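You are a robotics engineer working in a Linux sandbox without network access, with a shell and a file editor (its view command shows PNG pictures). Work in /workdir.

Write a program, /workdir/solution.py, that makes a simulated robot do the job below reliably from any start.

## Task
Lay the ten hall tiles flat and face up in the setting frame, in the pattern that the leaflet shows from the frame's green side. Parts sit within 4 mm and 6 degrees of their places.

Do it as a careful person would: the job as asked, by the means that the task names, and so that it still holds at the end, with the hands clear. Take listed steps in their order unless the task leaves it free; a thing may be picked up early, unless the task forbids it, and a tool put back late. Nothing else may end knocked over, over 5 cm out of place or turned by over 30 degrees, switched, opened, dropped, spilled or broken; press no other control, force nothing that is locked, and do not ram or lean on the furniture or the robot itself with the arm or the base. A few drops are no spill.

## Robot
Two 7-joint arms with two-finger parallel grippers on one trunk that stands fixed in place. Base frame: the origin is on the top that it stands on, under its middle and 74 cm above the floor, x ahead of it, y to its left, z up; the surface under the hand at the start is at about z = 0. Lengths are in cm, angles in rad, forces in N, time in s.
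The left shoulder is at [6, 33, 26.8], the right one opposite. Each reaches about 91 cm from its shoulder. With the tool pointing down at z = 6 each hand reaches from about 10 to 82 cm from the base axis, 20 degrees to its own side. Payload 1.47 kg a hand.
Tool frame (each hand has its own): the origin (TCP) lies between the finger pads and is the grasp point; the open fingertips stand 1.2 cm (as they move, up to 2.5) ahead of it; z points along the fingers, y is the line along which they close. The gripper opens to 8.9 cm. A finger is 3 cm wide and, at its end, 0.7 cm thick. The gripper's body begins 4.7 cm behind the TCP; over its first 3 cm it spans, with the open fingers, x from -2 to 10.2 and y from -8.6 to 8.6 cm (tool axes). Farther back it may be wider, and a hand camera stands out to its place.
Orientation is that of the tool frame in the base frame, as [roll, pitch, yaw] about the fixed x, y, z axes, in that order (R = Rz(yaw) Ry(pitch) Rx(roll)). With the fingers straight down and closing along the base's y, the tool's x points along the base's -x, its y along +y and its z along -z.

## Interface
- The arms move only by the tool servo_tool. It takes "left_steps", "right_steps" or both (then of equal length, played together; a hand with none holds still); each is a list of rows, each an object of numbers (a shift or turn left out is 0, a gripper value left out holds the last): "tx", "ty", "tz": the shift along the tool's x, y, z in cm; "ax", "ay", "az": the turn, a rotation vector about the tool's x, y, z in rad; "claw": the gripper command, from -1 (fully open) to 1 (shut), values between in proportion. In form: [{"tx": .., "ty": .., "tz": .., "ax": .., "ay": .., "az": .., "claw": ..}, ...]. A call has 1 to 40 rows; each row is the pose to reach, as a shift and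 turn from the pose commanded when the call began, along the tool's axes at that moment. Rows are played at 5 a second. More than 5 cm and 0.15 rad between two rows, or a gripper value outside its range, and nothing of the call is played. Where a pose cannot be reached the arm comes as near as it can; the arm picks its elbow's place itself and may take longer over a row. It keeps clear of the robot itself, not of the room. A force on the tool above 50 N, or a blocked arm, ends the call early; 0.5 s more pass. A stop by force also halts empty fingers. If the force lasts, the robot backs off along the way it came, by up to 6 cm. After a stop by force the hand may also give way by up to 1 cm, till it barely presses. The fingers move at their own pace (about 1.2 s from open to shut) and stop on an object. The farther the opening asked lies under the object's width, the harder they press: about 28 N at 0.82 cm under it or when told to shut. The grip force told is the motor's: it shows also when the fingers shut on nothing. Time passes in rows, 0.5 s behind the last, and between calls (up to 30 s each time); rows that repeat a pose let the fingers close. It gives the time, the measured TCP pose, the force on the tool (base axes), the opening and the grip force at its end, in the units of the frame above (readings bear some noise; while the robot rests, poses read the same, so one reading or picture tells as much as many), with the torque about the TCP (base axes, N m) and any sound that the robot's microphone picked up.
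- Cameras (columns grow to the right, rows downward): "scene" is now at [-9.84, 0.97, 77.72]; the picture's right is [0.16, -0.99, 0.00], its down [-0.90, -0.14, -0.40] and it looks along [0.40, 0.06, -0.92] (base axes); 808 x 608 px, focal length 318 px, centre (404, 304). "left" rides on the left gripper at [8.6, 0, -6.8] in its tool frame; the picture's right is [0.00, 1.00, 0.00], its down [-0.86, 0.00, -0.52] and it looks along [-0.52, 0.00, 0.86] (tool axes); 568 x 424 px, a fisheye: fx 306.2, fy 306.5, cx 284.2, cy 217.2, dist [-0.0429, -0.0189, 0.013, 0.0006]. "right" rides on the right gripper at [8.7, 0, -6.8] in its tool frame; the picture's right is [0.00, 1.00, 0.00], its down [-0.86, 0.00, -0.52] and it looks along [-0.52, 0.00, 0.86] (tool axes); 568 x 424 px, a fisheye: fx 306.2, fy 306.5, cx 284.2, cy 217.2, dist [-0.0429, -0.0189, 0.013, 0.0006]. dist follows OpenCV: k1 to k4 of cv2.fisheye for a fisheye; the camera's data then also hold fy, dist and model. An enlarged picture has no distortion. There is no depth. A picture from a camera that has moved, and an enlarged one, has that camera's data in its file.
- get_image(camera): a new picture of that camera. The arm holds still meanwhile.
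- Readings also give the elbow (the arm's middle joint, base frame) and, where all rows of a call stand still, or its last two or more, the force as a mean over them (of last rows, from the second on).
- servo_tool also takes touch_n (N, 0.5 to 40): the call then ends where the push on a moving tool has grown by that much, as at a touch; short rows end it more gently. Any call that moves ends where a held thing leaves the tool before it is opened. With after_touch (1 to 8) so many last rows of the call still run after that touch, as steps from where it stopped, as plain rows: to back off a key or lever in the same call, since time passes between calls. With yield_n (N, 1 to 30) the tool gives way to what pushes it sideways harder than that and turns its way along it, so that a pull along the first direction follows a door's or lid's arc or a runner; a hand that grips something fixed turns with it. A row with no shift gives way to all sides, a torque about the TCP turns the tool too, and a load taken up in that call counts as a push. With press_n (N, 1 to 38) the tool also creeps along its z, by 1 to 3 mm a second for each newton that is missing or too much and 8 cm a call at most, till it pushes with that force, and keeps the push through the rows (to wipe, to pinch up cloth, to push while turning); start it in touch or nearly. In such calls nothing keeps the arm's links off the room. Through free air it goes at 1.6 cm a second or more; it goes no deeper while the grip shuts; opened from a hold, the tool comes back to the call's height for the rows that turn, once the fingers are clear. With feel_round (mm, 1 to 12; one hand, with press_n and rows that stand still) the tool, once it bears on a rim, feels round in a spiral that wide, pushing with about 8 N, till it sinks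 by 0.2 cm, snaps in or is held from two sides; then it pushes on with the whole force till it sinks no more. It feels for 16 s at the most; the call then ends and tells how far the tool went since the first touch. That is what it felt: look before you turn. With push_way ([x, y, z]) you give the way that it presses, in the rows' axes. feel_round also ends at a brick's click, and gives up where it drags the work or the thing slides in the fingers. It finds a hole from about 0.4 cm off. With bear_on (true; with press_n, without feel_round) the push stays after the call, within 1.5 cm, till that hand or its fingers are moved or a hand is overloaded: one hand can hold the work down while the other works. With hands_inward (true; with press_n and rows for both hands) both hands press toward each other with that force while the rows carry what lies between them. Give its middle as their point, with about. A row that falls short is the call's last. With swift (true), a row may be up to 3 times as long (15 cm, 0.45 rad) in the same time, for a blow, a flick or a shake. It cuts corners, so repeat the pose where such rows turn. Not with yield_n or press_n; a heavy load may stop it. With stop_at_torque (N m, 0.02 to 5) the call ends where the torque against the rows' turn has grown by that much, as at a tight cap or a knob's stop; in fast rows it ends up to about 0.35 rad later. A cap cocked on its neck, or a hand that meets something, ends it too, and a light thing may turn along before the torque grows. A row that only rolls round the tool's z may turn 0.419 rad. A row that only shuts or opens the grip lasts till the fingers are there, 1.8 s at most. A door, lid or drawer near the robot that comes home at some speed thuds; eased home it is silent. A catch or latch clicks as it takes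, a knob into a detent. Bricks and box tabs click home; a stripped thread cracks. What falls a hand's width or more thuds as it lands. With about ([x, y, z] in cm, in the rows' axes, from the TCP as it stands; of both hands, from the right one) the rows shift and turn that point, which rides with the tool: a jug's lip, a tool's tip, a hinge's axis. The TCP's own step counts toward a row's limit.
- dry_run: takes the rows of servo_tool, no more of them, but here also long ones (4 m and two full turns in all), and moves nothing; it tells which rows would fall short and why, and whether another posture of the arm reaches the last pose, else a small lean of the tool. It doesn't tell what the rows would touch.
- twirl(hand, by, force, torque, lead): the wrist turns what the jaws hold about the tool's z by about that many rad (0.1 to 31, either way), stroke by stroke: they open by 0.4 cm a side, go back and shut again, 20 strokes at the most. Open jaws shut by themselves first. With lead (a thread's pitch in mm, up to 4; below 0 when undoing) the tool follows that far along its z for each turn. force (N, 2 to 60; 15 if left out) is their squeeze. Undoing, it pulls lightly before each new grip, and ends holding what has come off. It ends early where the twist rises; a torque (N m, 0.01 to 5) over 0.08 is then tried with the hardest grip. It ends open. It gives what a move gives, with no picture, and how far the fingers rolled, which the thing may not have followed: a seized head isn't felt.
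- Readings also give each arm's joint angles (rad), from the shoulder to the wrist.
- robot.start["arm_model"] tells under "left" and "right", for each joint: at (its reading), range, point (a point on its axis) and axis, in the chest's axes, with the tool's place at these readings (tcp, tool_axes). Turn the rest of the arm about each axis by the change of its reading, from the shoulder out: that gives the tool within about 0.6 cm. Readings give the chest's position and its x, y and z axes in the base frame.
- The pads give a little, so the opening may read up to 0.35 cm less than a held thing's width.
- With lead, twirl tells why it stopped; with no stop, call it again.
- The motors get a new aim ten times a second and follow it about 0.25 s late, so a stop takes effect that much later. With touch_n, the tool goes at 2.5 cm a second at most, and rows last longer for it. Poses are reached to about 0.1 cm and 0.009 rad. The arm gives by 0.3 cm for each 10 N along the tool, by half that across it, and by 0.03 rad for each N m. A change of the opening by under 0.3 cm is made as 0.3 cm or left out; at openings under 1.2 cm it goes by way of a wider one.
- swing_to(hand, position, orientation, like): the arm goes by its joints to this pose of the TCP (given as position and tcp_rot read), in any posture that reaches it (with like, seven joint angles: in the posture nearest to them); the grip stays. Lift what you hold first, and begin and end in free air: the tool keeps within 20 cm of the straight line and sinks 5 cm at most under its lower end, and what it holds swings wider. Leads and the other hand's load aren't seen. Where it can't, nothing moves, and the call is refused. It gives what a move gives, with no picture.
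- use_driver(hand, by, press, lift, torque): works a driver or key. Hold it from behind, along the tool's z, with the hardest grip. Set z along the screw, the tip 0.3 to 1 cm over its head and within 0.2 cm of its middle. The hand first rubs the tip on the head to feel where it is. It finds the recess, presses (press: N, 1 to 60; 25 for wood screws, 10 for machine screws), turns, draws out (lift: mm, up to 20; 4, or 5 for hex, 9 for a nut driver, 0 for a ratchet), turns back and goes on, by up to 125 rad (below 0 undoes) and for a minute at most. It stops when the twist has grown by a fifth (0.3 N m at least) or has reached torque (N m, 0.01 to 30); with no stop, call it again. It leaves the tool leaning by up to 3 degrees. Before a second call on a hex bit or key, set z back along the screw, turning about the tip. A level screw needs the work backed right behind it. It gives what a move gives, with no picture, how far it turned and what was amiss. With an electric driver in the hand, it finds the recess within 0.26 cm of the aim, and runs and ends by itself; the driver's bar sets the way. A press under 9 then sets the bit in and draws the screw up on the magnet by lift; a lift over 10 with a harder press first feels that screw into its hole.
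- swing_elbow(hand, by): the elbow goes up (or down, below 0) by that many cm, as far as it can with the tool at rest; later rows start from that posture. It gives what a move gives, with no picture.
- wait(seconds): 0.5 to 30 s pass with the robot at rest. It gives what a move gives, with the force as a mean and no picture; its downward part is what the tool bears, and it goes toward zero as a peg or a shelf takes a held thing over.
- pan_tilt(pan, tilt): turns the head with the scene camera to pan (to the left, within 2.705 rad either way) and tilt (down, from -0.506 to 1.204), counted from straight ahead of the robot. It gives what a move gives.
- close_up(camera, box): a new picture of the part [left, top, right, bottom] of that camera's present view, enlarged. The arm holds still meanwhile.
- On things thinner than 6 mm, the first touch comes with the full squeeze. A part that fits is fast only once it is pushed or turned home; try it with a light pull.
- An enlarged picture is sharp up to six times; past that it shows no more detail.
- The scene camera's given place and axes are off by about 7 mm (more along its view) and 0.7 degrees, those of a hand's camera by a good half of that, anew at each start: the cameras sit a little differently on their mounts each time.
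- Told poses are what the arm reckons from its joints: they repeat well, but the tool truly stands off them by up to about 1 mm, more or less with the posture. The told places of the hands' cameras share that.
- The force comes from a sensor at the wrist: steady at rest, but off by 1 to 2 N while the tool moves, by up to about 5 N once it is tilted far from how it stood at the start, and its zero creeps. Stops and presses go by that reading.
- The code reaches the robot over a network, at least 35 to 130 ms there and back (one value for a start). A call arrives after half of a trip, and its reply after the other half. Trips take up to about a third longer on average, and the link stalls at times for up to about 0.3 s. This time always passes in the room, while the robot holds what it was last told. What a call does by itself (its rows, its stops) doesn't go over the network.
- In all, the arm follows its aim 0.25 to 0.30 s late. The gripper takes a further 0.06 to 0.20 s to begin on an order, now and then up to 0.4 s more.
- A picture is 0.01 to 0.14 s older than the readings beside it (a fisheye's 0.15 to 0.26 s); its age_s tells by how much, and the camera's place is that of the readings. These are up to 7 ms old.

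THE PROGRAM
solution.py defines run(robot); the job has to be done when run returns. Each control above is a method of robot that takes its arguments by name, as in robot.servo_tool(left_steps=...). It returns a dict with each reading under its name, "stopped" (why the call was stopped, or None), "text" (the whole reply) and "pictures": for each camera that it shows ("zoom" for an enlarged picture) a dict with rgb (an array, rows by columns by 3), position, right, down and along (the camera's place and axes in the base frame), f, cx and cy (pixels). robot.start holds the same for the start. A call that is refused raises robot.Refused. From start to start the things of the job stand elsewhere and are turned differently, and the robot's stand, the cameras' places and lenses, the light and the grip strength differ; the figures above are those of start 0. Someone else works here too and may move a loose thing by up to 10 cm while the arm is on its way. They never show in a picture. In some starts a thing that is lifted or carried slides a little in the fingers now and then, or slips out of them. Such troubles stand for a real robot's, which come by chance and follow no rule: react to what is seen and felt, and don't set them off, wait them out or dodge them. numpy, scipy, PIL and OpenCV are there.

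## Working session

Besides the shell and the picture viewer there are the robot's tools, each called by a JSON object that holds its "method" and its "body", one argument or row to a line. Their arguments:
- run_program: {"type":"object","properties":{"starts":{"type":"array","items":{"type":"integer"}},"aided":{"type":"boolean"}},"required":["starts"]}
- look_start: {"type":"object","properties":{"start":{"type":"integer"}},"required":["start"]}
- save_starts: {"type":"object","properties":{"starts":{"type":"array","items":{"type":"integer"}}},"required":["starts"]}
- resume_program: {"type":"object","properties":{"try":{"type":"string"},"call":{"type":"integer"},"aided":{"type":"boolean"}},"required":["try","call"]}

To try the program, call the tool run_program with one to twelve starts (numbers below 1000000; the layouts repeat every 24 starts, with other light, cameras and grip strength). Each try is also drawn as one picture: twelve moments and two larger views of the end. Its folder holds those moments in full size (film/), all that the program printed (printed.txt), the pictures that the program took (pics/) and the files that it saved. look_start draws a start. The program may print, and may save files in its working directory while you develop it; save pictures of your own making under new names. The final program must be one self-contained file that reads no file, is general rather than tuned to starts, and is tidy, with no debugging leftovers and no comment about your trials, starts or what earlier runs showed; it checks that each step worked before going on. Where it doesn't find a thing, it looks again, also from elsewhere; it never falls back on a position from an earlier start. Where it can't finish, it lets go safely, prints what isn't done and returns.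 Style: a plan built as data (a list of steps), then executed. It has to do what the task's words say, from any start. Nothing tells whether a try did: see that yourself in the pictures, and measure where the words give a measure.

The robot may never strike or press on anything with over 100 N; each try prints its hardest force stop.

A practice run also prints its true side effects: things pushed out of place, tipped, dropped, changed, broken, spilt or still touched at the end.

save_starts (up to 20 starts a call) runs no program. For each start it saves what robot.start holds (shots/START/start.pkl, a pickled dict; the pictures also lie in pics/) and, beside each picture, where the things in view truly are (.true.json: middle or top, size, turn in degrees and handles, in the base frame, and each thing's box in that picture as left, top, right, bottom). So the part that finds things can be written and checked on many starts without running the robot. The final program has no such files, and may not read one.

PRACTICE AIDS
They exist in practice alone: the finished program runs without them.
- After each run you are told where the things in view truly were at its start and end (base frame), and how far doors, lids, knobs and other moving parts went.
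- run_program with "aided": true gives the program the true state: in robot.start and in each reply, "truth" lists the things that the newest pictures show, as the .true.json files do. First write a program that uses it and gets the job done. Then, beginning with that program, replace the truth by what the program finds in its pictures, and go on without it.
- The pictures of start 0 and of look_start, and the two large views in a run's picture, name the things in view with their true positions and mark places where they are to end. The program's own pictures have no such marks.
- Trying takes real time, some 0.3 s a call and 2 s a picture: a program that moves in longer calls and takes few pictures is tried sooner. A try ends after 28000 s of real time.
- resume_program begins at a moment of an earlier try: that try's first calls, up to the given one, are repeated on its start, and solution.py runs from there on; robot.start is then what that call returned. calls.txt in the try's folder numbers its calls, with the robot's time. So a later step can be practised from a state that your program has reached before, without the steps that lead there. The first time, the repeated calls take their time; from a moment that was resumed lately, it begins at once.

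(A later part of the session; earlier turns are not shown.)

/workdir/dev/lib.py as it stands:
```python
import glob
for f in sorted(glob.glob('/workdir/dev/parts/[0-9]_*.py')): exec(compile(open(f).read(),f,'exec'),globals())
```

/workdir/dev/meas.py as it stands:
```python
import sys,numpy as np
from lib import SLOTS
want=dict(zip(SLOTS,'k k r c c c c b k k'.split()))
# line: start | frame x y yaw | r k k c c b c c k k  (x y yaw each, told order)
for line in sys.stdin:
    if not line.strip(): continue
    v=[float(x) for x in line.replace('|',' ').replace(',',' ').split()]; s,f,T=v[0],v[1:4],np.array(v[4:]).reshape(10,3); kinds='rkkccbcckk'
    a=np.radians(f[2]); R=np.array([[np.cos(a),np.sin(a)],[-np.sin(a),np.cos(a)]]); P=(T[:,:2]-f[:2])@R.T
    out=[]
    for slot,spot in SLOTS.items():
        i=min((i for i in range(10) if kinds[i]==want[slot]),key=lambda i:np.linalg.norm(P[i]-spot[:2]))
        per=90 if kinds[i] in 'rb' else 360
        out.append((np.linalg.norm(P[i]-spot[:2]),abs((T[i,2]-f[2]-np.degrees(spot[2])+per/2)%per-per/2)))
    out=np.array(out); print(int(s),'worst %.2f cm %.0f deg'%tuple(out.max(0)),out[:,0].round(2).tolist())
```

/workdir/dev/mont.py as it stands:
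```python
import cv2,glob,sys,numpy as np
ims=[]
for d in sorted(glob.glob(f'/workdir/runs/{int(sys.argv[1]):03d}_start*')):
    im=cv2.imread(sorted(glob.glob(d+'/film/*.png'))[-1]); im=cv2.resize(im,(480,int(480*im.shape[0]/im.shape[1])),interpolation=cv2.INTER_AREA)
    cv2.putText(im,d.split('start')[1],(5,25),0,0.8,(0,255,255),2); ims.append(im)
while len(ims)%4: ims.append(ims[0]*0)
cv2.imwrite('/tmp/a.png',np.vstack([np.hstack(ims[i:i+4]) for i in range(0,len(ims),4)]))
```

{"method": "run_program", "body": {
  "starts": [7200,7201,7202,7203,7204,7205,7206,7207,7208,7209,7210,7211]
}}

```text
start 7200: the program ran to its end; ended at 508 s after 367 calls; force stops 0; side effects: none; picture: runs/035_start7200/film.png
truly, at the start (base frame, cm): tile setting frame middle [33.8, 0.6, 1.3], turned -89.0 degrees; red flower tile middle [41.4, -28.7, 0.8], turned -85.0 degrees; black mitred tile middle [13.2, 7.5, 0.8], turned -152.0 degrees; black mitred tile middle [21.2, -35.3, 0.8], turned 54.0 degrees; cream mitred tile middle [32.6, -20.1, 0.8], turned 150.0 degrees; cream mitred tile middle [31.0, 43.2, 0.8], turned 141.0 degrees; blue flower tile middle [19.6, 45.9, 0.8], turned -165.0 degrees; cream mitred tile middle [8.6, 24.3, 0.8], turned 173.0 degrees; cream mitred tile middle [14.2, -4.8, 0.8], turned 154.0 degrees; black mitred tile middle [36.0, 24.3, 0.8], turned 32.0 degrees; black mitred tile middle [13.7, -21.2, 0.8], turned 132.0 degrees; hall tile leaflet middle [62.0, -2.2, 13.3], turned -95.0 degrees
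truly, at the end (base frame, cm): tile setting frame middle [33.8, 0.6, 1.3], turned -89.0 degrees; red flower tile middle [33.9, 6.1, 2.7], turned 1.0 degrees; black mitred tile middle [33.7, 9.9, 2.7], turned -179.0 degrees; black mitred tile middle [33.8, -8.5, 2.7], turned 1.0 degrees; cream mitred tile middle [33.8, 2.2, 2.7], turned 2.0 degrees; cream mitred tile middle [34.0, -1.0, 2.7], turned -179.0 degrees; blue flower tile middle [34.0, -4.8, 2.7], turned 91.0 degrees; cream mitred tile middle [37.8, -4.7, 2.7], turned 91.0 degrees; cream mitred tile middle [29.9, 5.9, 2.7], turned -89.0 degrees; black mitred tile middle [37.6, 6.2, 2.7], turned 91.0 degrees; black mitred tile middle [30.1, -4.6, 2.7], turned -89.0 degrees
All ten tiles are laid.

start 7201: the program ran to its end; ended at 463 s after 348 calls; force stops 0; side effects: none; picture: runs/035_start7201/film.png
truly, at the start (base frame, cm): tile setting frame middle [34.4, 21.6, 1.3], turned -6.0 degrees; red flower tile middle [19.7, 1.5, 0.8], turned -98.0 degrees; black mitred tile middle [26.0, 50.8, 0.8], turned -117.0 degrees; black mitred tile middle [23.5, -20.8, 0.8], turned 178.0 degrees; cream mitred tile middle [47.2, -0.2, 0.8], turned 84.0 degrees; cream mitred tile middle [19.3, 62.3, 0.8], turned 17.0 degrees; blue flower tile middle [32.6, 62.1, 0.8], turned 108.0 degrees; cream mitred tile middle [55.9, 59.6, 0.8], turned -115.0 degrees; cream mitred tile middle [36.7, 3.5, 0.8], turned 179.0 degrees; black mitred tile middle [38.7, 43.9, 0.8], turned -121.0 degrees; black mitred tile middle [31.9, -4.5, 0.8], turned -179.0 degrees; hall tile leaflet middle [64.8, 24.3, 13.3], turned -100.0 degrees
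truly, at the end (base frame, cm): tile setting frame middle [34.4, 21.6, 1.3], turned -6.0 degrees; red flower tile middle [29.1, 22.2, 2.7], turned -7.0 degrees; black mitred tile middle [43.6, 20.6, 2.7], turned 84.0 degrees; black mitred tile middle [39.5, 17.3, 2.7], turned -7.0 degrees; cream mitred tile middle [28.7, 18.4, 2.7], turned -7.0 degrees; cream mitred tile middle [35.9, 21.3, 2.7], turned -96.0 degrees; blue flower tile middle [39.7, 21.0, 2.7], turned 84.0 degrees; cream mitred tile middle [40.1, 24.9, 2.7], turned 174.0 degrees; cream mitred tile middle [32.9, 21.8, 2.7], turned 84.0 degrees; black mitred tile middle [25.2, 22.8, 2.7], turned -96.0 degrees; black mitred tile middle [29.4, 26.0, 2.7], turned 174.0 degrees
Trying again: the red tile slipped out of the fingers
All ten tiles are laid.

start 7202: the program ran to its end; ended at 572 s after 434 calls; force stops 0; side effects: none; picture: runs/035_start7202/film.png
truly, at the start (base frame, cm): tile setting frame middle [35.9, -9.8, 1.3], turned -89.0 degrees; red flower tile middle [32.5, -41.8, 0.8], turned -39.0 degrees; black mitred tile middle [22.0, 34.0, 0.8], turned 174.0 degrees; black mitred tile middle [29.0, -49.9, 0.8], turned 20.0 degrees; cream mitred tile middle [18.5, -16.4, 0.8], turned 169.0 degrees; cream mitred tile middle [30.6, 25.9, 0.8], turned 6.0 degrees; blue flower tile middle [7.3, 10.5, 0.8], turned -170.0 degrees; cream mitred tile middle [19.6, 6.0, 0.8], turned -117.0 degrees; cream mitred tile middle [23.2, -32.4, 0.8], turned 110.0 degrees; black mitred tile middle [33.4, 11.2, 0.8], turned -26.0 degrees; black mitred tile middle [45.6, -42.4, 0.8], turned 132.0 degrees; hall tile leaflet middle [60.1, -9.7, 13.3], turned -88.0 degrees
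truly, at the end (base frame, cm): tile setting frame middle [35.9, -9.8, 1.3], turned -89.0 degrees; red flower tile middle [36.0, -4.3, 2.7], turned 1.0 degrees; black mitred tile middle [32.2, -15.1, 2.7], turned -88.0 degrees; black mitred tile middle [39.7, -4.1, 2.7], turned 91.0 degrees; cream mitred tile middle [36.0, -11.3, 2.7], turned -179.0 degrees; cream mitred tile middle [32.0, -4.4, 2.7], turned -90.0 degrees; blue flower tile middle [36.1, -15.2, 2.7], turned 91.0 degrees; cream mitred tile middle [36.0, -8.1, 2.7], turned 1.0 degrees; cream mitred tile middle [39.9, -14.9, 2.7], turned 91.0 degrees; black mitred tile middle [35.7, -0.5, 2.7], turned -179.0 degrees; black mitred tile middle [36.4, -19.1, 2.7], turned 2.0 degrees
Trying again: the cream tile is not where it was
Trying again: the blue tile slipped out of the fingers
All ten tiles are laid.

start 7203: the program ran to its end; ended at 606 s after 433 calls; force stops 0; side effects: none; picture: runs/035_start7203/film.png
truly, at the start (base frame, cm): tile setting frame middle [30.1, -37.9, 1.3], turned 175.0 degrees; red flower tile middle [38.8, -58.7, 0.8], turned -166.0 degrees; black mitred tile middle [30.5, -12.8, 0.8], turned 18.0 degrees; black mitred tile middle [8.2, -52.6, 0.8], turned 60.0 degrees; cream mitred tile middle [27.9, -81.7, 0.8], turned -175.0 degrees; cream mitred tile middle [51.4, 7.4, 0.8], turned 143.0 degrees; blue flower tile middle [38.7, -4.4, 0.8], turned 76.0 degrees; cream mitred tile middle [5.6, -18.3, 0.8], turned -107.0 degrees; cream mitred tile middle [13.5, -67.1, 0.8], turned 110.0 degrees; black mitred tile middle [27.7, 3.9, 0.8], turned 105.0 degrees; black mitred tile middle [31.1, -64.1, 0.8], turned -103.0 degrees; hall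 tile leaflet middle [58.4, -35.4, 13.3], turned -93.0 degrees
truly, at the end (base frame, cm): tile setting frame middle [30.1, -37.9, 1.3], turned 175.0 degrees; red flower tile middle [35.7, -38.4, 2.7], turned -96.0 degrees; black mitred tile middle [39.4, -38.7, 2.7], turned 85.0 degrees; black mitred tile middle [25.3, -33.7, 2.7], turned 175.0 degrees; cream mitred tile middle [35.9, -34.6, 2.7], turned 174.0 degrees; cream mitred tile middle [28.7, -37.9, 2.7], turned 85.0 degrees; blue flower tile middle [24.9, -37.6, 2.7], turned -6.0 degrees; cream mitred tile middle [24.6, -41.4, 2.7], turned -5.0 degrees; cream mitred tile middle [31.8, -38.2, 2.7], turned -95.0 degrees; black mitred tile middle [21.0, -37.2, 2.7], turned -95.0 degrees; black mitred tile middle [35.4, -42.3, 2.7], turned -5.0 degrees
Trying again: the cream tile slipped out of the fingers
Trying again: the right arm falls short of the cream tile
Trying again: the blue tile slipped out of the fingers
All ten tiles are laid.

start 7204: the program ran to its end; ended at 572 s after 399 calls; force stops 0; side effects: none; picture: runs/035_start7204/film.png
truly, at the start (base frame, cm): tile setting frame middle [33.1, 5.3, 1.3], turned -88.0 degrees; red flower tile middle [20.1, -19.0, 0.8], turned -99.0 degrees; black mitred tile middle [13.8, 6.4, 0.8], turned 63.0 degrees; black mitred tile middle [41.3, -16.5, 0.8], turned 153.0 degrees; cream mitred tile middle [44.3, -33.5, 0.8], turned 0.0 degrees; cream mitred tile middle [45.2, 32.3, 0.8], turned -106.0 degrees; blue flower tile middle [14.9, 20.8, 0.8], turned 58.0 degrees; cream mitred tile middle [19.8, 38.1, 0.8], turned 83.0 degrees; cream mitred tile middle [26.6, -35.3, 0.8], turned 56.0 degrees; black mitred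 tile middle [13.6, -9.9, 0.8], turned 152.0 degrees; black mitred tile middle [41.3, -45.0, 0.8], turned 36.0 degrees; hall tile leaflet middle [59.9, -8.9, 13.3], turned -86.0 degrees
truly, at the end (base frame, cm): tile setting frame middle [33.1, 5.3, 1.3], turned -88.0 degrees; red flower tile middle [33.0, 10.8, 2.7], turned 1.0 degrees; black mitred tile middle [36.8, 11.1, 2.7], turned 92.0 degrees; black mitred tile middle [32.7, 14.6, 2.7], turned -178.0 degrees; cream mitred tile middle [33.1, 3.8, 2.7], turned -178.0 degrees; cream mitred tile middle [33.2, 7.0, 2.7], turned 2.0 degrees; blue flower tile middle [33.3, 0.1, 2.7], turned 92.0 degrees; cream mitred tile middle [37.1, 0.1, 2.7], turned 93.0 degrees; cream mitred tile middle [29.1, 10.6, 2.7], turned -88.0 degrees; black mitred tile middle [33.4, -3.8, 2.7], turned 2.0 degrees; black mitred tile middle [29.5, -0.1, 2.7], turned -88.0 degrees
Trying again: the grip on the cream tile failed
All ten tiles are laid.

start 7205: the program ran to its end; ended at 512 s after 364 calls; force stops 0; side effects: none; picture: runs/035_start7205/film.png
truly, at the start (base frame, cm): tile setting frame middle [29.4, 20.9, 1.3], turned -98.0 degrees; red flower tile middle [29.5, 0.7, 0.8], turned -179.0 degrees; black mitred tile middle [44.3, 23.9, 0.8], turned 90.0 degrees; black mitred tile middle [39.4, -4.6, 0.8], turned -63.0 degrees; cream mitred tile middle [24.4, -25.9, 0.8], turned 4.0 degrees; cream mitred tile middle [48.9, 41.7, 0.8], turned 7.0 degrees; blue flower tile middle [27.2, 48.7, 0.8], turned -99.0 degrees; cream mitred tile middle [20.7, 68.9, 0.8], turned -56.0 degrees; cream mitred tile middle [50.5, -16.0, 0.8], turned 39.0 degrees; black mitred tile middle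 [12.6, 44.9, 0.8], turned -125.0 degrees; black mitred tile middle [14.7, -5.3, 0.8], turned -15.0 degrees; hall tile leaflet middle [60.1, 14.7, 13.3], turned -99.0 degrees
truly, at the end (base frame, cm): tile setting frame middle [29.4, 20.9, 1.3], turned -98.0 degrees; red flower tile middle [30.4, 26.3, 2.7], turned -98.0 degrees; black mitred tile middle [30.8, 30.2, 2.7], turned 172.0 degrees; black mitred tile middle [34.1, 25.9, 2.7], turned 82.0 degrees; cream mitred tile middle [29.3, 19.5, 2.7], turned 172.0 degrees; cream mitred tile middle [29.8, 22.6, 2.7], turned -8.0 degrees; blue flower tile middle [28.9, 15.7, 2.7], turned 172.0 degrees; cream mitred tile middle [26.5, 26.9, 2.7], turned -98.0 degrees; cream mitred tile middle [32.6, 15.1, 2.7], turned 82.0 degrees; black mitred tile middle [25.0, 16.3, 2.7], turned -98.0 degrees; black mitred tile middle [28.3, 11.9, 2.7], turned -8.0 degrees
Trying again: the cream tile is not where it was
Trying again: the black tile lies otherwise than it seemed
All ten tiles are laid.

start 7206: the program ran to its end; ended at 450 s after 331 calls; force stops 0; side effects: none; picture: runs/035_start7206/film.png
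truly, at the start (base frame, cm): tile setting frame middle [35.4, -10.2, 1.3], turned -96.0 degrees; red flower tile middle [12.6, -13.0, 0.8], turned -105.0 degrees; black mitred tile middle [22.8, 30.7, 0.8], turned -159.0 degrees; black mitred tile middle [36.2, -53.2, 0.8], turned 51.0 degrees; cream mitred tile middle [21.8, -35.3, 0.8], turned 106.0 degrees; cream mitred tile middle [37.2, 11.4, 0.8], turned 130.0 degrees; blue flower tile middle [38.5, 25.1, 0.8], turned 41.0 degrees; cream mitred tile middle [15.0, 0.2, 0.8], turned -23.0 degrees; cream mitred tile middle [52.8, -44.2, 0.8], turned 151.0 degrees; black mitred tile middle [13.1, 15.3, 0.8], turned 148.0 degrees; black mitred tile middle [44.1, -33.2, 0.8], turned -73.0 degrees; hall tile leaflet middle [59.9, -5.3, 13.3], turned -90.0 degrees
truly, at the end (base frame, cm): tile setting frame middle [35.4, -10.2, 1.3], turned -95.0 degrees; red flower tile middle [36.0, -4.7, 2.7], turned -96.0 degrees; black mitred tile middle [31.1, -15.1, 2.7], turned -95.0 degrees; black mitred tile middle [39.8, -5.0, 2.7], turned 84.0 degrees; cream mitred tile middle [38.8, -15.8, 2.7], turned 85.0 degrees; cream mitred tile middle [35.7, -8.6, 2.7], turned -6.0 degrees; blue flower tile middle [35.0, -15.5, 2.7], turned -6.0 degrees; cream mitred tile middle [35.2, -11.7, 2.7], turned 174.0 degrees; cream mitred tile middle [32.1, -4.5, 2.7], turned -96.0 degrees; black mitred tile middle [34.8, -19.4, 2.7], turned -5.0 degrees; black mitred tile middle [36.3, -0.9, 2.7], turned 175.0 degrees
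All ten tiles are laid.

start 7207: the program ran to its end; ended at 653 s after 500 calls; force stops 0; side effects: none; picture: runs/035_start7207/film.png
truly, at the start (base frame, cm): tile setting frame middle [26.1, -3.3, 1.3], turned 1.0 degrees; red flower tile middle [56.0, -31.1, 0.8], turned -105.0 degrees; black mitred tile middle [40.5, 13.1, 0.8], turned 170.0 degrees; black mitred tile middle [15.9, -44.1, 0.8], turned 123.0 degrees; cream mitred tile middle [42.0, -19.6, 0.8], turned -132.0 degrees; cream mitred tile middle [13.9, 15.2, 0.8], turned 57.0 degrees; blue flower tile middle [28.0, 30.5, 0.8], turned -62.0 degrees; cream mitred tile middle [46.0, 39.1, 0.8], turned 96.0 degrees; cream mitred tile middle [7.5, -20.2, 0.8], turned -66.0 degrees; black mitred tile middle [37.1, 44.9, 0.8], turned 30.0 degrees; black mitred tile middle [39.9, -36.8, 0.8], turned -167.0 degrees; hall tile leaflet middle [59.9, 9.8, 13.3], turned -91.0 degrees
truly, at the end (base frame, cm): tile setting frame middle [26.1, -3.3, 1.3], turned 1.0 degrees; red flower tile middle [20.7, -3.3, 2.7], turned 0.0 degrees; black mitred tile middle [20.6, 0.6, 2.7], turned -179.0 degrees; black mitred tile middle [31.6, -6.9, 2.7], turned 2.0 degrees; cream mitred tile middle [20.7, -7.2, 2.7], turned 1.0 degrees; cream mitred tile middle [24.5, -3.1, 2.7], turned 92.0 degrees; blue flower tile middle [31.5, -3.1, 2.7], turned -179.0 degrees; cream mitred tile middle [27.6, -3.2, 2.7], turned -89.0 degrees; cream mitred tile middle [31.3, 0.8, 2.7], turned -179.0 degrees; black mitred tile middle [35.3, -2.8, 2.7], turned 91.0 degrees; black mitred tile middle [16.8, -3.4, 2.7], turned -88.0 degrees
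Trying again: the cream tile slipped out of the fingers
Trying again: the left arm has no way there
Trying again: the blue tile slipped out of the fingers
Trying again: the black tile lies otherwise than it seemed
All ten tiles are laid.

start 7208: the program ran to its end; ended at 523 s after 381 calls; force stops 0; side effects: none; picture: runs/035_start7208/film.png
truly, at the start (base frame, cm): tile setting frame middle [34.4, -7.6, 1.3], turned 106.0 degrees; red flower tile middle [29.5, -29.0, 0.8], turned 76.0 degrees; black mitred tile middle [12.3, -0.5, 0.8], turned 133.0 degrees; black mitred tile middle [43.8, -45.2, 0.8], turned 52.0 degrees; cream mitred tile middle [19.9, -46.9, 0.8], turned -9.0 degrees; cream mitred tile middle [44.8, 23.7, 0.8], turned -22.0 degrees; blue flower tile middle [19.8, 33.1, 0.8], turned -72.0 degrees; cream mitred tile middle [18.5, 16.2, 0.8], turned 106.0 degrees; cream mitred tile middle [17.5, -26.9, 0.8], turned -86.0 degrees; black mitred tile middle [5.5, 17.9, 0.8], turned -11.0 degrees; black mitred tile middle [30.2, -45.0, 0.8], turned -56.0 degrees; hall tile leaflet middle [61.8, -8.6, 13.3], turned -95.0 degrees
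truly, at the end (base frame, cm): tile setting frame middle [34.4, -7.6, 1.3], turned 106.0 degrees; red flower tile middle [36.0, -12.9, 2.7], turned -165.0 degrees; black mitred tile middle [31.8, 1.2, 2.7], turned -163.0 degrees; black mitred tile middle [37.2, -16.5, 2.7], turned 16.0 degrees; cream mitred tile middle [34.0, -6.1, 2.7], turned 16.0 degrees; cream mitred tile middle [34.8, -9.1, 2.7], turned -163.0 degrees; blue flower tile middle [33.0, -2.4, 2.7], turned -164.0 degrees; cream mitred tile middle [39.6, -11.6, 2.7], turned 107.0 degrees; cream mitred tile middle [29.2, -3.7, 2.7], turned -73.0 degrees; black mitred tile middle [36.6, -1.4, 2.7], turned 106.0 degrees; black mitred tile middle [32.4, -14.1, 2.7], turned -74.0 degrees
All ten tiles are laid.

start 7209: the program ran to its end; ended at 485 s after 362 calls; force stops 0; side effects: none; picture: runs/035_start7209/film.png
truly, at the start (base frame, cm): tile setting frame middle [42.4, 25.1, 1.3], turned -68.0 degrees; red flower tile middle [17.5, 20.4, 0.8], turned 55.0 degrees; black mitred tile middle [75.2, 42.6, 0.8], turned 106.0 degrees; black mitred tile middle [11.5, 2.0, 0.8], turned -151.0 degrees; cream mitred tile middle [14.2, -6.0, 0.8], turned -119.0 degrees; cream mitred tile middle [50.9, 53.2, 0.8], turned 29.0 degrees; blue flower tile middle [51.2, 64.6, 0.8], turned -161.0 degrees; cream mitred tile middle [70.8, 32.3, 0.8], turned -47.0 degrees; cream mitred tile middle [27.2, -15.7, 0.8], turned 76.0 degrees; black mitred tile middle [59.9, 42.8, 0.8], turned -120.0 degrees; black mitred tile middle [6.7, 11.2, 0.8], turned 57.0 degrees; hall tile leaflet middle [57.2, -1.4, 13.3], turned -133.0 degrees
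truly, at the end (base frame, cm): tile setting frame middle [42.4, 25.1, 1.3], turned -68.0 degrees; red flower tile middle [40.4, 30.2, 2.7], turned 112.0 degrees; black mitred tile middle [43.9, 31.7, 2.7], turned 113.0 degrees; black mitred tile middle [41.0, 18.7, 2.7], turned -67.0 degrees; cream mitred tile middle [48.0, 21.8, 2.7], turned 112.0 degrees; cream mitred tile middle [41.9, 26.7, 2.7], turned 22.0 degrees; blue flower tile middle [44.6, 20.3, 2.7], turned -157.0 degrees; cream mitred tile middle [36.8, 28.8, 2.7], turned -67.0 degrees; cream mitred tile middle [43.0, 23.8, 2.7], turned -157.0 degrees; black mitred tile middle [38.9, 33.8, 2.7], turned -157.0 degrees; black mitred tile middle [46.1, 16.8, 2.7], turned 22.0 degrees
All ten tiles are laid.

start 7210: the program ran to its end; ended at 626 s after 445 calls; force stops 0; side effects: none; picture: runs/035_start7210/film.png
truly, at the start (base frame, cm): tile setting frame middle [32.6, 23.8, 1.3], turned -95.0 degrees; red flower tile middle [52.0, -6.4, 0.8], turned 60.0 degrees; black mitred tile middle [32.7, 66.3, 0.8], turned -79.0 degrees; black mitred tile middle [12.5, 6.8, 0.8], turned 66.0 degrees; cream mitred tile middle [45.7, 2.7, 0.8], turned 166.0 degrees; cream mitred tile middle [15.0, 62.6, 0.8], turned -20.0 degrees; blue flower tile middle [42.7, 62.5, 0.8], turned 165.0 degrees; cream mitred tile middle [23.5, 45.9, 0.8], turned -43.0 degrees; cream mitred tile middle [26.0, -13.3, 0.8], turned 92.0 degrees; black mitred tile middle [52.1, 28.6, 0.8], turned 102.0 degrees; black mitred tile middle [33.7, -19.7, 0.8], turned 67.0 degrees; hall tile leaflet middle [67.2, 26.2, 13.3], turned -93.0 degrees
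truly, at the end (base frame, cm): tile setting frame middle [32.6, 23.8, 1.3], turned -95.0 degrees; red flower tile middle [33.3, 29.3, 2.7], turned 175.0 degrees; black mitred tile middle [32.1, 14.6, 2.7], turned -6.0 degrees; black mitred tile middle [37.0, 29.0, 2.7], turned 85.0 degrees; cream mitred tile middle [29.3, 29.6, 2.7], turned -95.0 degrees; cream mitred tile middle [36.1, 18.2, 2.7], turned 85.0 degrees; blue flower tile middle [32.3, 18.5, 2.7], turned 85.0 degrees; cream mitred tile middle [33.0, 25.5, 2.7], turned -5.0 degrees; cream mitred tile middle [32.6, 22.3, 2.7], turned 174.0 degrees; black mitred tile middle [28.3, 18.6, 2.7], turned -95.0 degrees; black mitred tile middle [33.6, 33.1, 2.7], turned 175.0 degrees
Trying again: the red tile slipped out of the fingers
Trying again: the blue tile slipped out of the fingers
Trying again: the black tile slipped out of the fingers
Trying again: the black tile slipped out of the fingers
All ten tiles are laid.

start 7211: the program ran to its end; ended at 585 s after 424 calls; force stops 0; side effects: none; picture: runs/035_start7211/film.png
truly, at the start (base frame, cm): tile setting frame middle [40.8, -13.1, 1.3], turned -45.0 degrees; red flower tile middle [47.2, -52.2, 0.8], turned -152.0 degrees; black mitred tile middle [29.6, -25.5, 0.8], turned 3.0 degrees; black mitred tile middle [52.9, -38.6, 0.8], turned -107.0 degrees; cream mitred tile middle [31.4, -43.3, 0.8], turned -143.0 degrees; cream mitred tile middle [26.4, 4.6, 0.8], turned 154.0 degrees; blue flower tile middle [33.0, 19.4, 0.8], turned 87.0 degrees; cream mitred tile middle [15.9, -19.1, 0.8], turned -166.0 degrees; cream mitred tile middle [76.3, -30.2, 0.8], turned 128.0 degrees; black mitred tile middle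 [1.4, -13.8, 0.8], turned -126.0 degrees; black mitred tile middle [57.5, -56.9, 0.8], turned 72.0 degrees; hall tile leaflet middle [61.1, 0.8, 13.3], turned -37.0 degrees
truly, at the end (base frame, cm): tile setting frame middle [40.8, -13.1, 1.3], turned -45.0 degrees; red flower tile middle [37.1, -9.1, 2.7], turned -45.0 degrees; black mitred tile middle [39.6, -6.3, 2.7], turned 135.0 degrees; black mitred tile middle [34.3, -6.4, 2.7], turned -135.0 degrees; cream mitred tile middle [34.4, -11.9, 2.7], turned -45.0 degrees; cream mitred tile middle [39.8, -11.8, 2.7], turned 45.0 degrees; blue flower tile middle [44.7, -16.8, 2.7], turned 135.0 degrees; cream mitred tile middle [47.4, -14.1, 2.7], turned 135.0 degrees; cream mitred tile middle [42.0, -14.0, 2.7], turned -135.0 degrees; black mitred tile middle [42.2, -19.7, 2.7], turned -45.0 degrees; black mitred tile middle [47.5, -19.4, 2.7], turned 45.0 degrees
Trying again: the red tile slipped out of the fingers
Trying again: the blue tile slipped out of the fingers
All ten tiles are laid.
```

```bash
cd /workdir/dev; cat > m035.txt <<'EOF'
7200|33.8 0.6 -89|33.9 6.1 1,33.7 9.9 -179,33.8 -8.5 1,33.8 2.2 2,34.0 -1.0 -179,34.0 -4.8 91,37.8 -4.7 91,29.9 5.9 -89,37.6 6.2 91,30.1 -4.6 -89
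7201|34.4 21.6 -6|29.1 22.2 -7,43.6 20.6 84,39.5 17.3 -7,28.7 18.4 -7,35.9 21.3 -96,39.7 21.0 84,40.1 24.9 174,32.9 21.8 84,25.2 22.8 -96,29.4 26.0 174
7202|35.9 -9.8 -89|36.0 -4.3 1,32.2 -15.1 -88,39.7 -4.1 91,36.0 -11.3 -179,32.0 -4.4 -90,36.1 -15.2 91,36.0 -8.1 1,39.9 -14.9 91,35.7 -0.5 -179,36.4 -19.1 2
7203|30.1 -37.9 175|35.7 -38.4 -96,39.4 -38.7 85,25.3 -33.7 175,35.9 -34.6 174,28.7 -37.9 85,24.9 -37.6 -6,24.6 -41.4 -5,31.8 -38.2 -95,21.0 -37.2 -95,35.4 -42.3 -5
7204|33.1 5.3 -88|33.0 10.8 1,36.8 11.1 92,32.7 14.6 -178,33.1 3.8 -178,33.2 7.0 2,33.3 0.1 92,37.1 0.1 93,29.1 10.6 -88,33.4 -3.8 2,29.5 -0.1 -88
7205|29.4 20.9 -98|30.4 26.3 -98,30.8 30.2 172,34.1 25.9 82,29.3 19.5 172,29.8 22.6 -8,28.9 15.7 172,26.5 26.9 -98,32.6 15.1 82,25.0 16.3 -98,28.3 11.9 -8
7206|35.4 -10.2 -95|36.0 -4.7 -96,31.1 -15.1 -95,39.8 -5.0 84,38.8 -15.8 85,35.7 -8.6 -6,35.0 -15.5 -6,35.2 -11.7 174,32.1 -4.5 -96,34.8 -19.4 -5,36.3 -0.9 175
7207|26.1 -3.3 1|20.7 -3.3 0,20.6 0.6 -179,31.6 -6.9 2,20.7 -7.2 1,24.5 -3.1 92,31.5 -3.1 -179,27.6 -3.2 -89,31.3 0.8 -179,35.3 -2.8 91,16.8 -3.4 -88
7208|34.4 -7.6 106|36.0 -12.9 -165,31.8 1.2 -163,37.2 -16.5 16,34.0 -6.1 16,34.8 -9.1 -163,33.0 -2.4 -164,39.6 -11.6 107,29.2 -3.7 -73,36.6 -1.4 106,32.4 -14.1 -74
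7209|42.4 25.1 -68|40.4 30.2 112,43.9 31.7 113,41.0 18.7 -67,48.0 21.8 112,41.9 26.7 22,44.6 20.3 -157,36.8 28.8 -67,43.0 23.8 -157,38.9 33.8 -157,46.1 16.8 22
7210|32.6 23.8 -95|33.3 29.3 175,32.1 14.6 -6,37.0 29.0 85,29.3 29.6 -95,36.1 18.2 85,32.3 18.5 85,33.0 25.5 -5,32.6 22.3 174,28.3 18.6 -95,33.6 33.1 175
7211|40.8 -13.1 -45|37.1 -9.1 -45,39.6 -6.3 135,34.3 -6.4 -135,34.4 -11.9 -45,39.8 -11.8 45,44.7 -16.8 135,47.4 -14.1 135,42.0 -14.0 -135,42.2 -19.7 -45,47.5 -19.4 45
EOF
python3 meas.py < m035.txt; python3 mont.py 35; grep -c "slipped" ../runs/035_start*/printed.txt | tr '\n' ' ' | sed 's#../runs/035_start##g; s#/printed.txt##g'
```

```text
7200 worst 0.27 cm 1 deg [0.08, 0.14, 0.22, 0.06, 0.05, 0.18, 0.06, 0.11, 0.22, 0.27]
7201 worst 0.23 cm 1 deg [0.23, 0.03, 0.08, 0.06, 0.1, 0.14, 0.08, 0.08, 0.03, 0.16]
7202 worst 0.34 cm 1 deg [0.06, 0.24, 0.22, 0.2, 0.08, 0.09, 0.24, 0.11, 0.34, 0.18]
7203 worst 0.27 cm 1 deg [0.09, 0.27, 0.22, 0.23, 0.11, 0.2, 0.25, 0.25, 0.16, 0.27]
7204 worst 0.27 cm 1 deg [0.1, 0.27, 0.14, 0.22, 0.05, 0.07, 0.07, 0.2, 0.15, 0.14]
7205 worst 0.29 cm 0 deg [0.18, 0.23, 0.25, 0.25, 0.2, 0.18, 0.16, 0.29, 0.25, 0.27]
7206 worst 0.21 cm 1 deg [0.13, 0.18, 0.18, 0.17, 0.07, 0.08, 0.12, 0.11, 0.21, 0.14]
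7207 worst 0.34 cm 1 deg [0.08, 0.15, 0.09, 0.23, 0.08, 0.09, 0.2, 0.11, 0.34, 0.16]
7208 worst 0.33 cm 1 deg [0.25, 0.33, 0.16, 0.03, 0.13, 0.03, 0.23, 0.09, 0.1, 0.05]
7209 worst 0.36 cm 1 deg [0.13, 0.16, 0.1, 0.18, 0.14, 0.14, 0.26, 0.27, 0.36, 0.15]
7210 worst 0.31 cm 1 deg [0.21, 0.18, 0.26, 0.31, 0.11, 0.14, 0.18, 0.19, 0.31, 0.16]
7211 worst 0.31 cm 0 deg [0.16, 0.28, 0.22, 0.23, 0.17, 0.22, 0.11, 0.14, 0.29, 0.31]
7200:0 7201:1 7202:1 7203:2 7204:0 7205:0 7206:0 7207:2 7208:0 7209:0 7210:4 7211:2 
```

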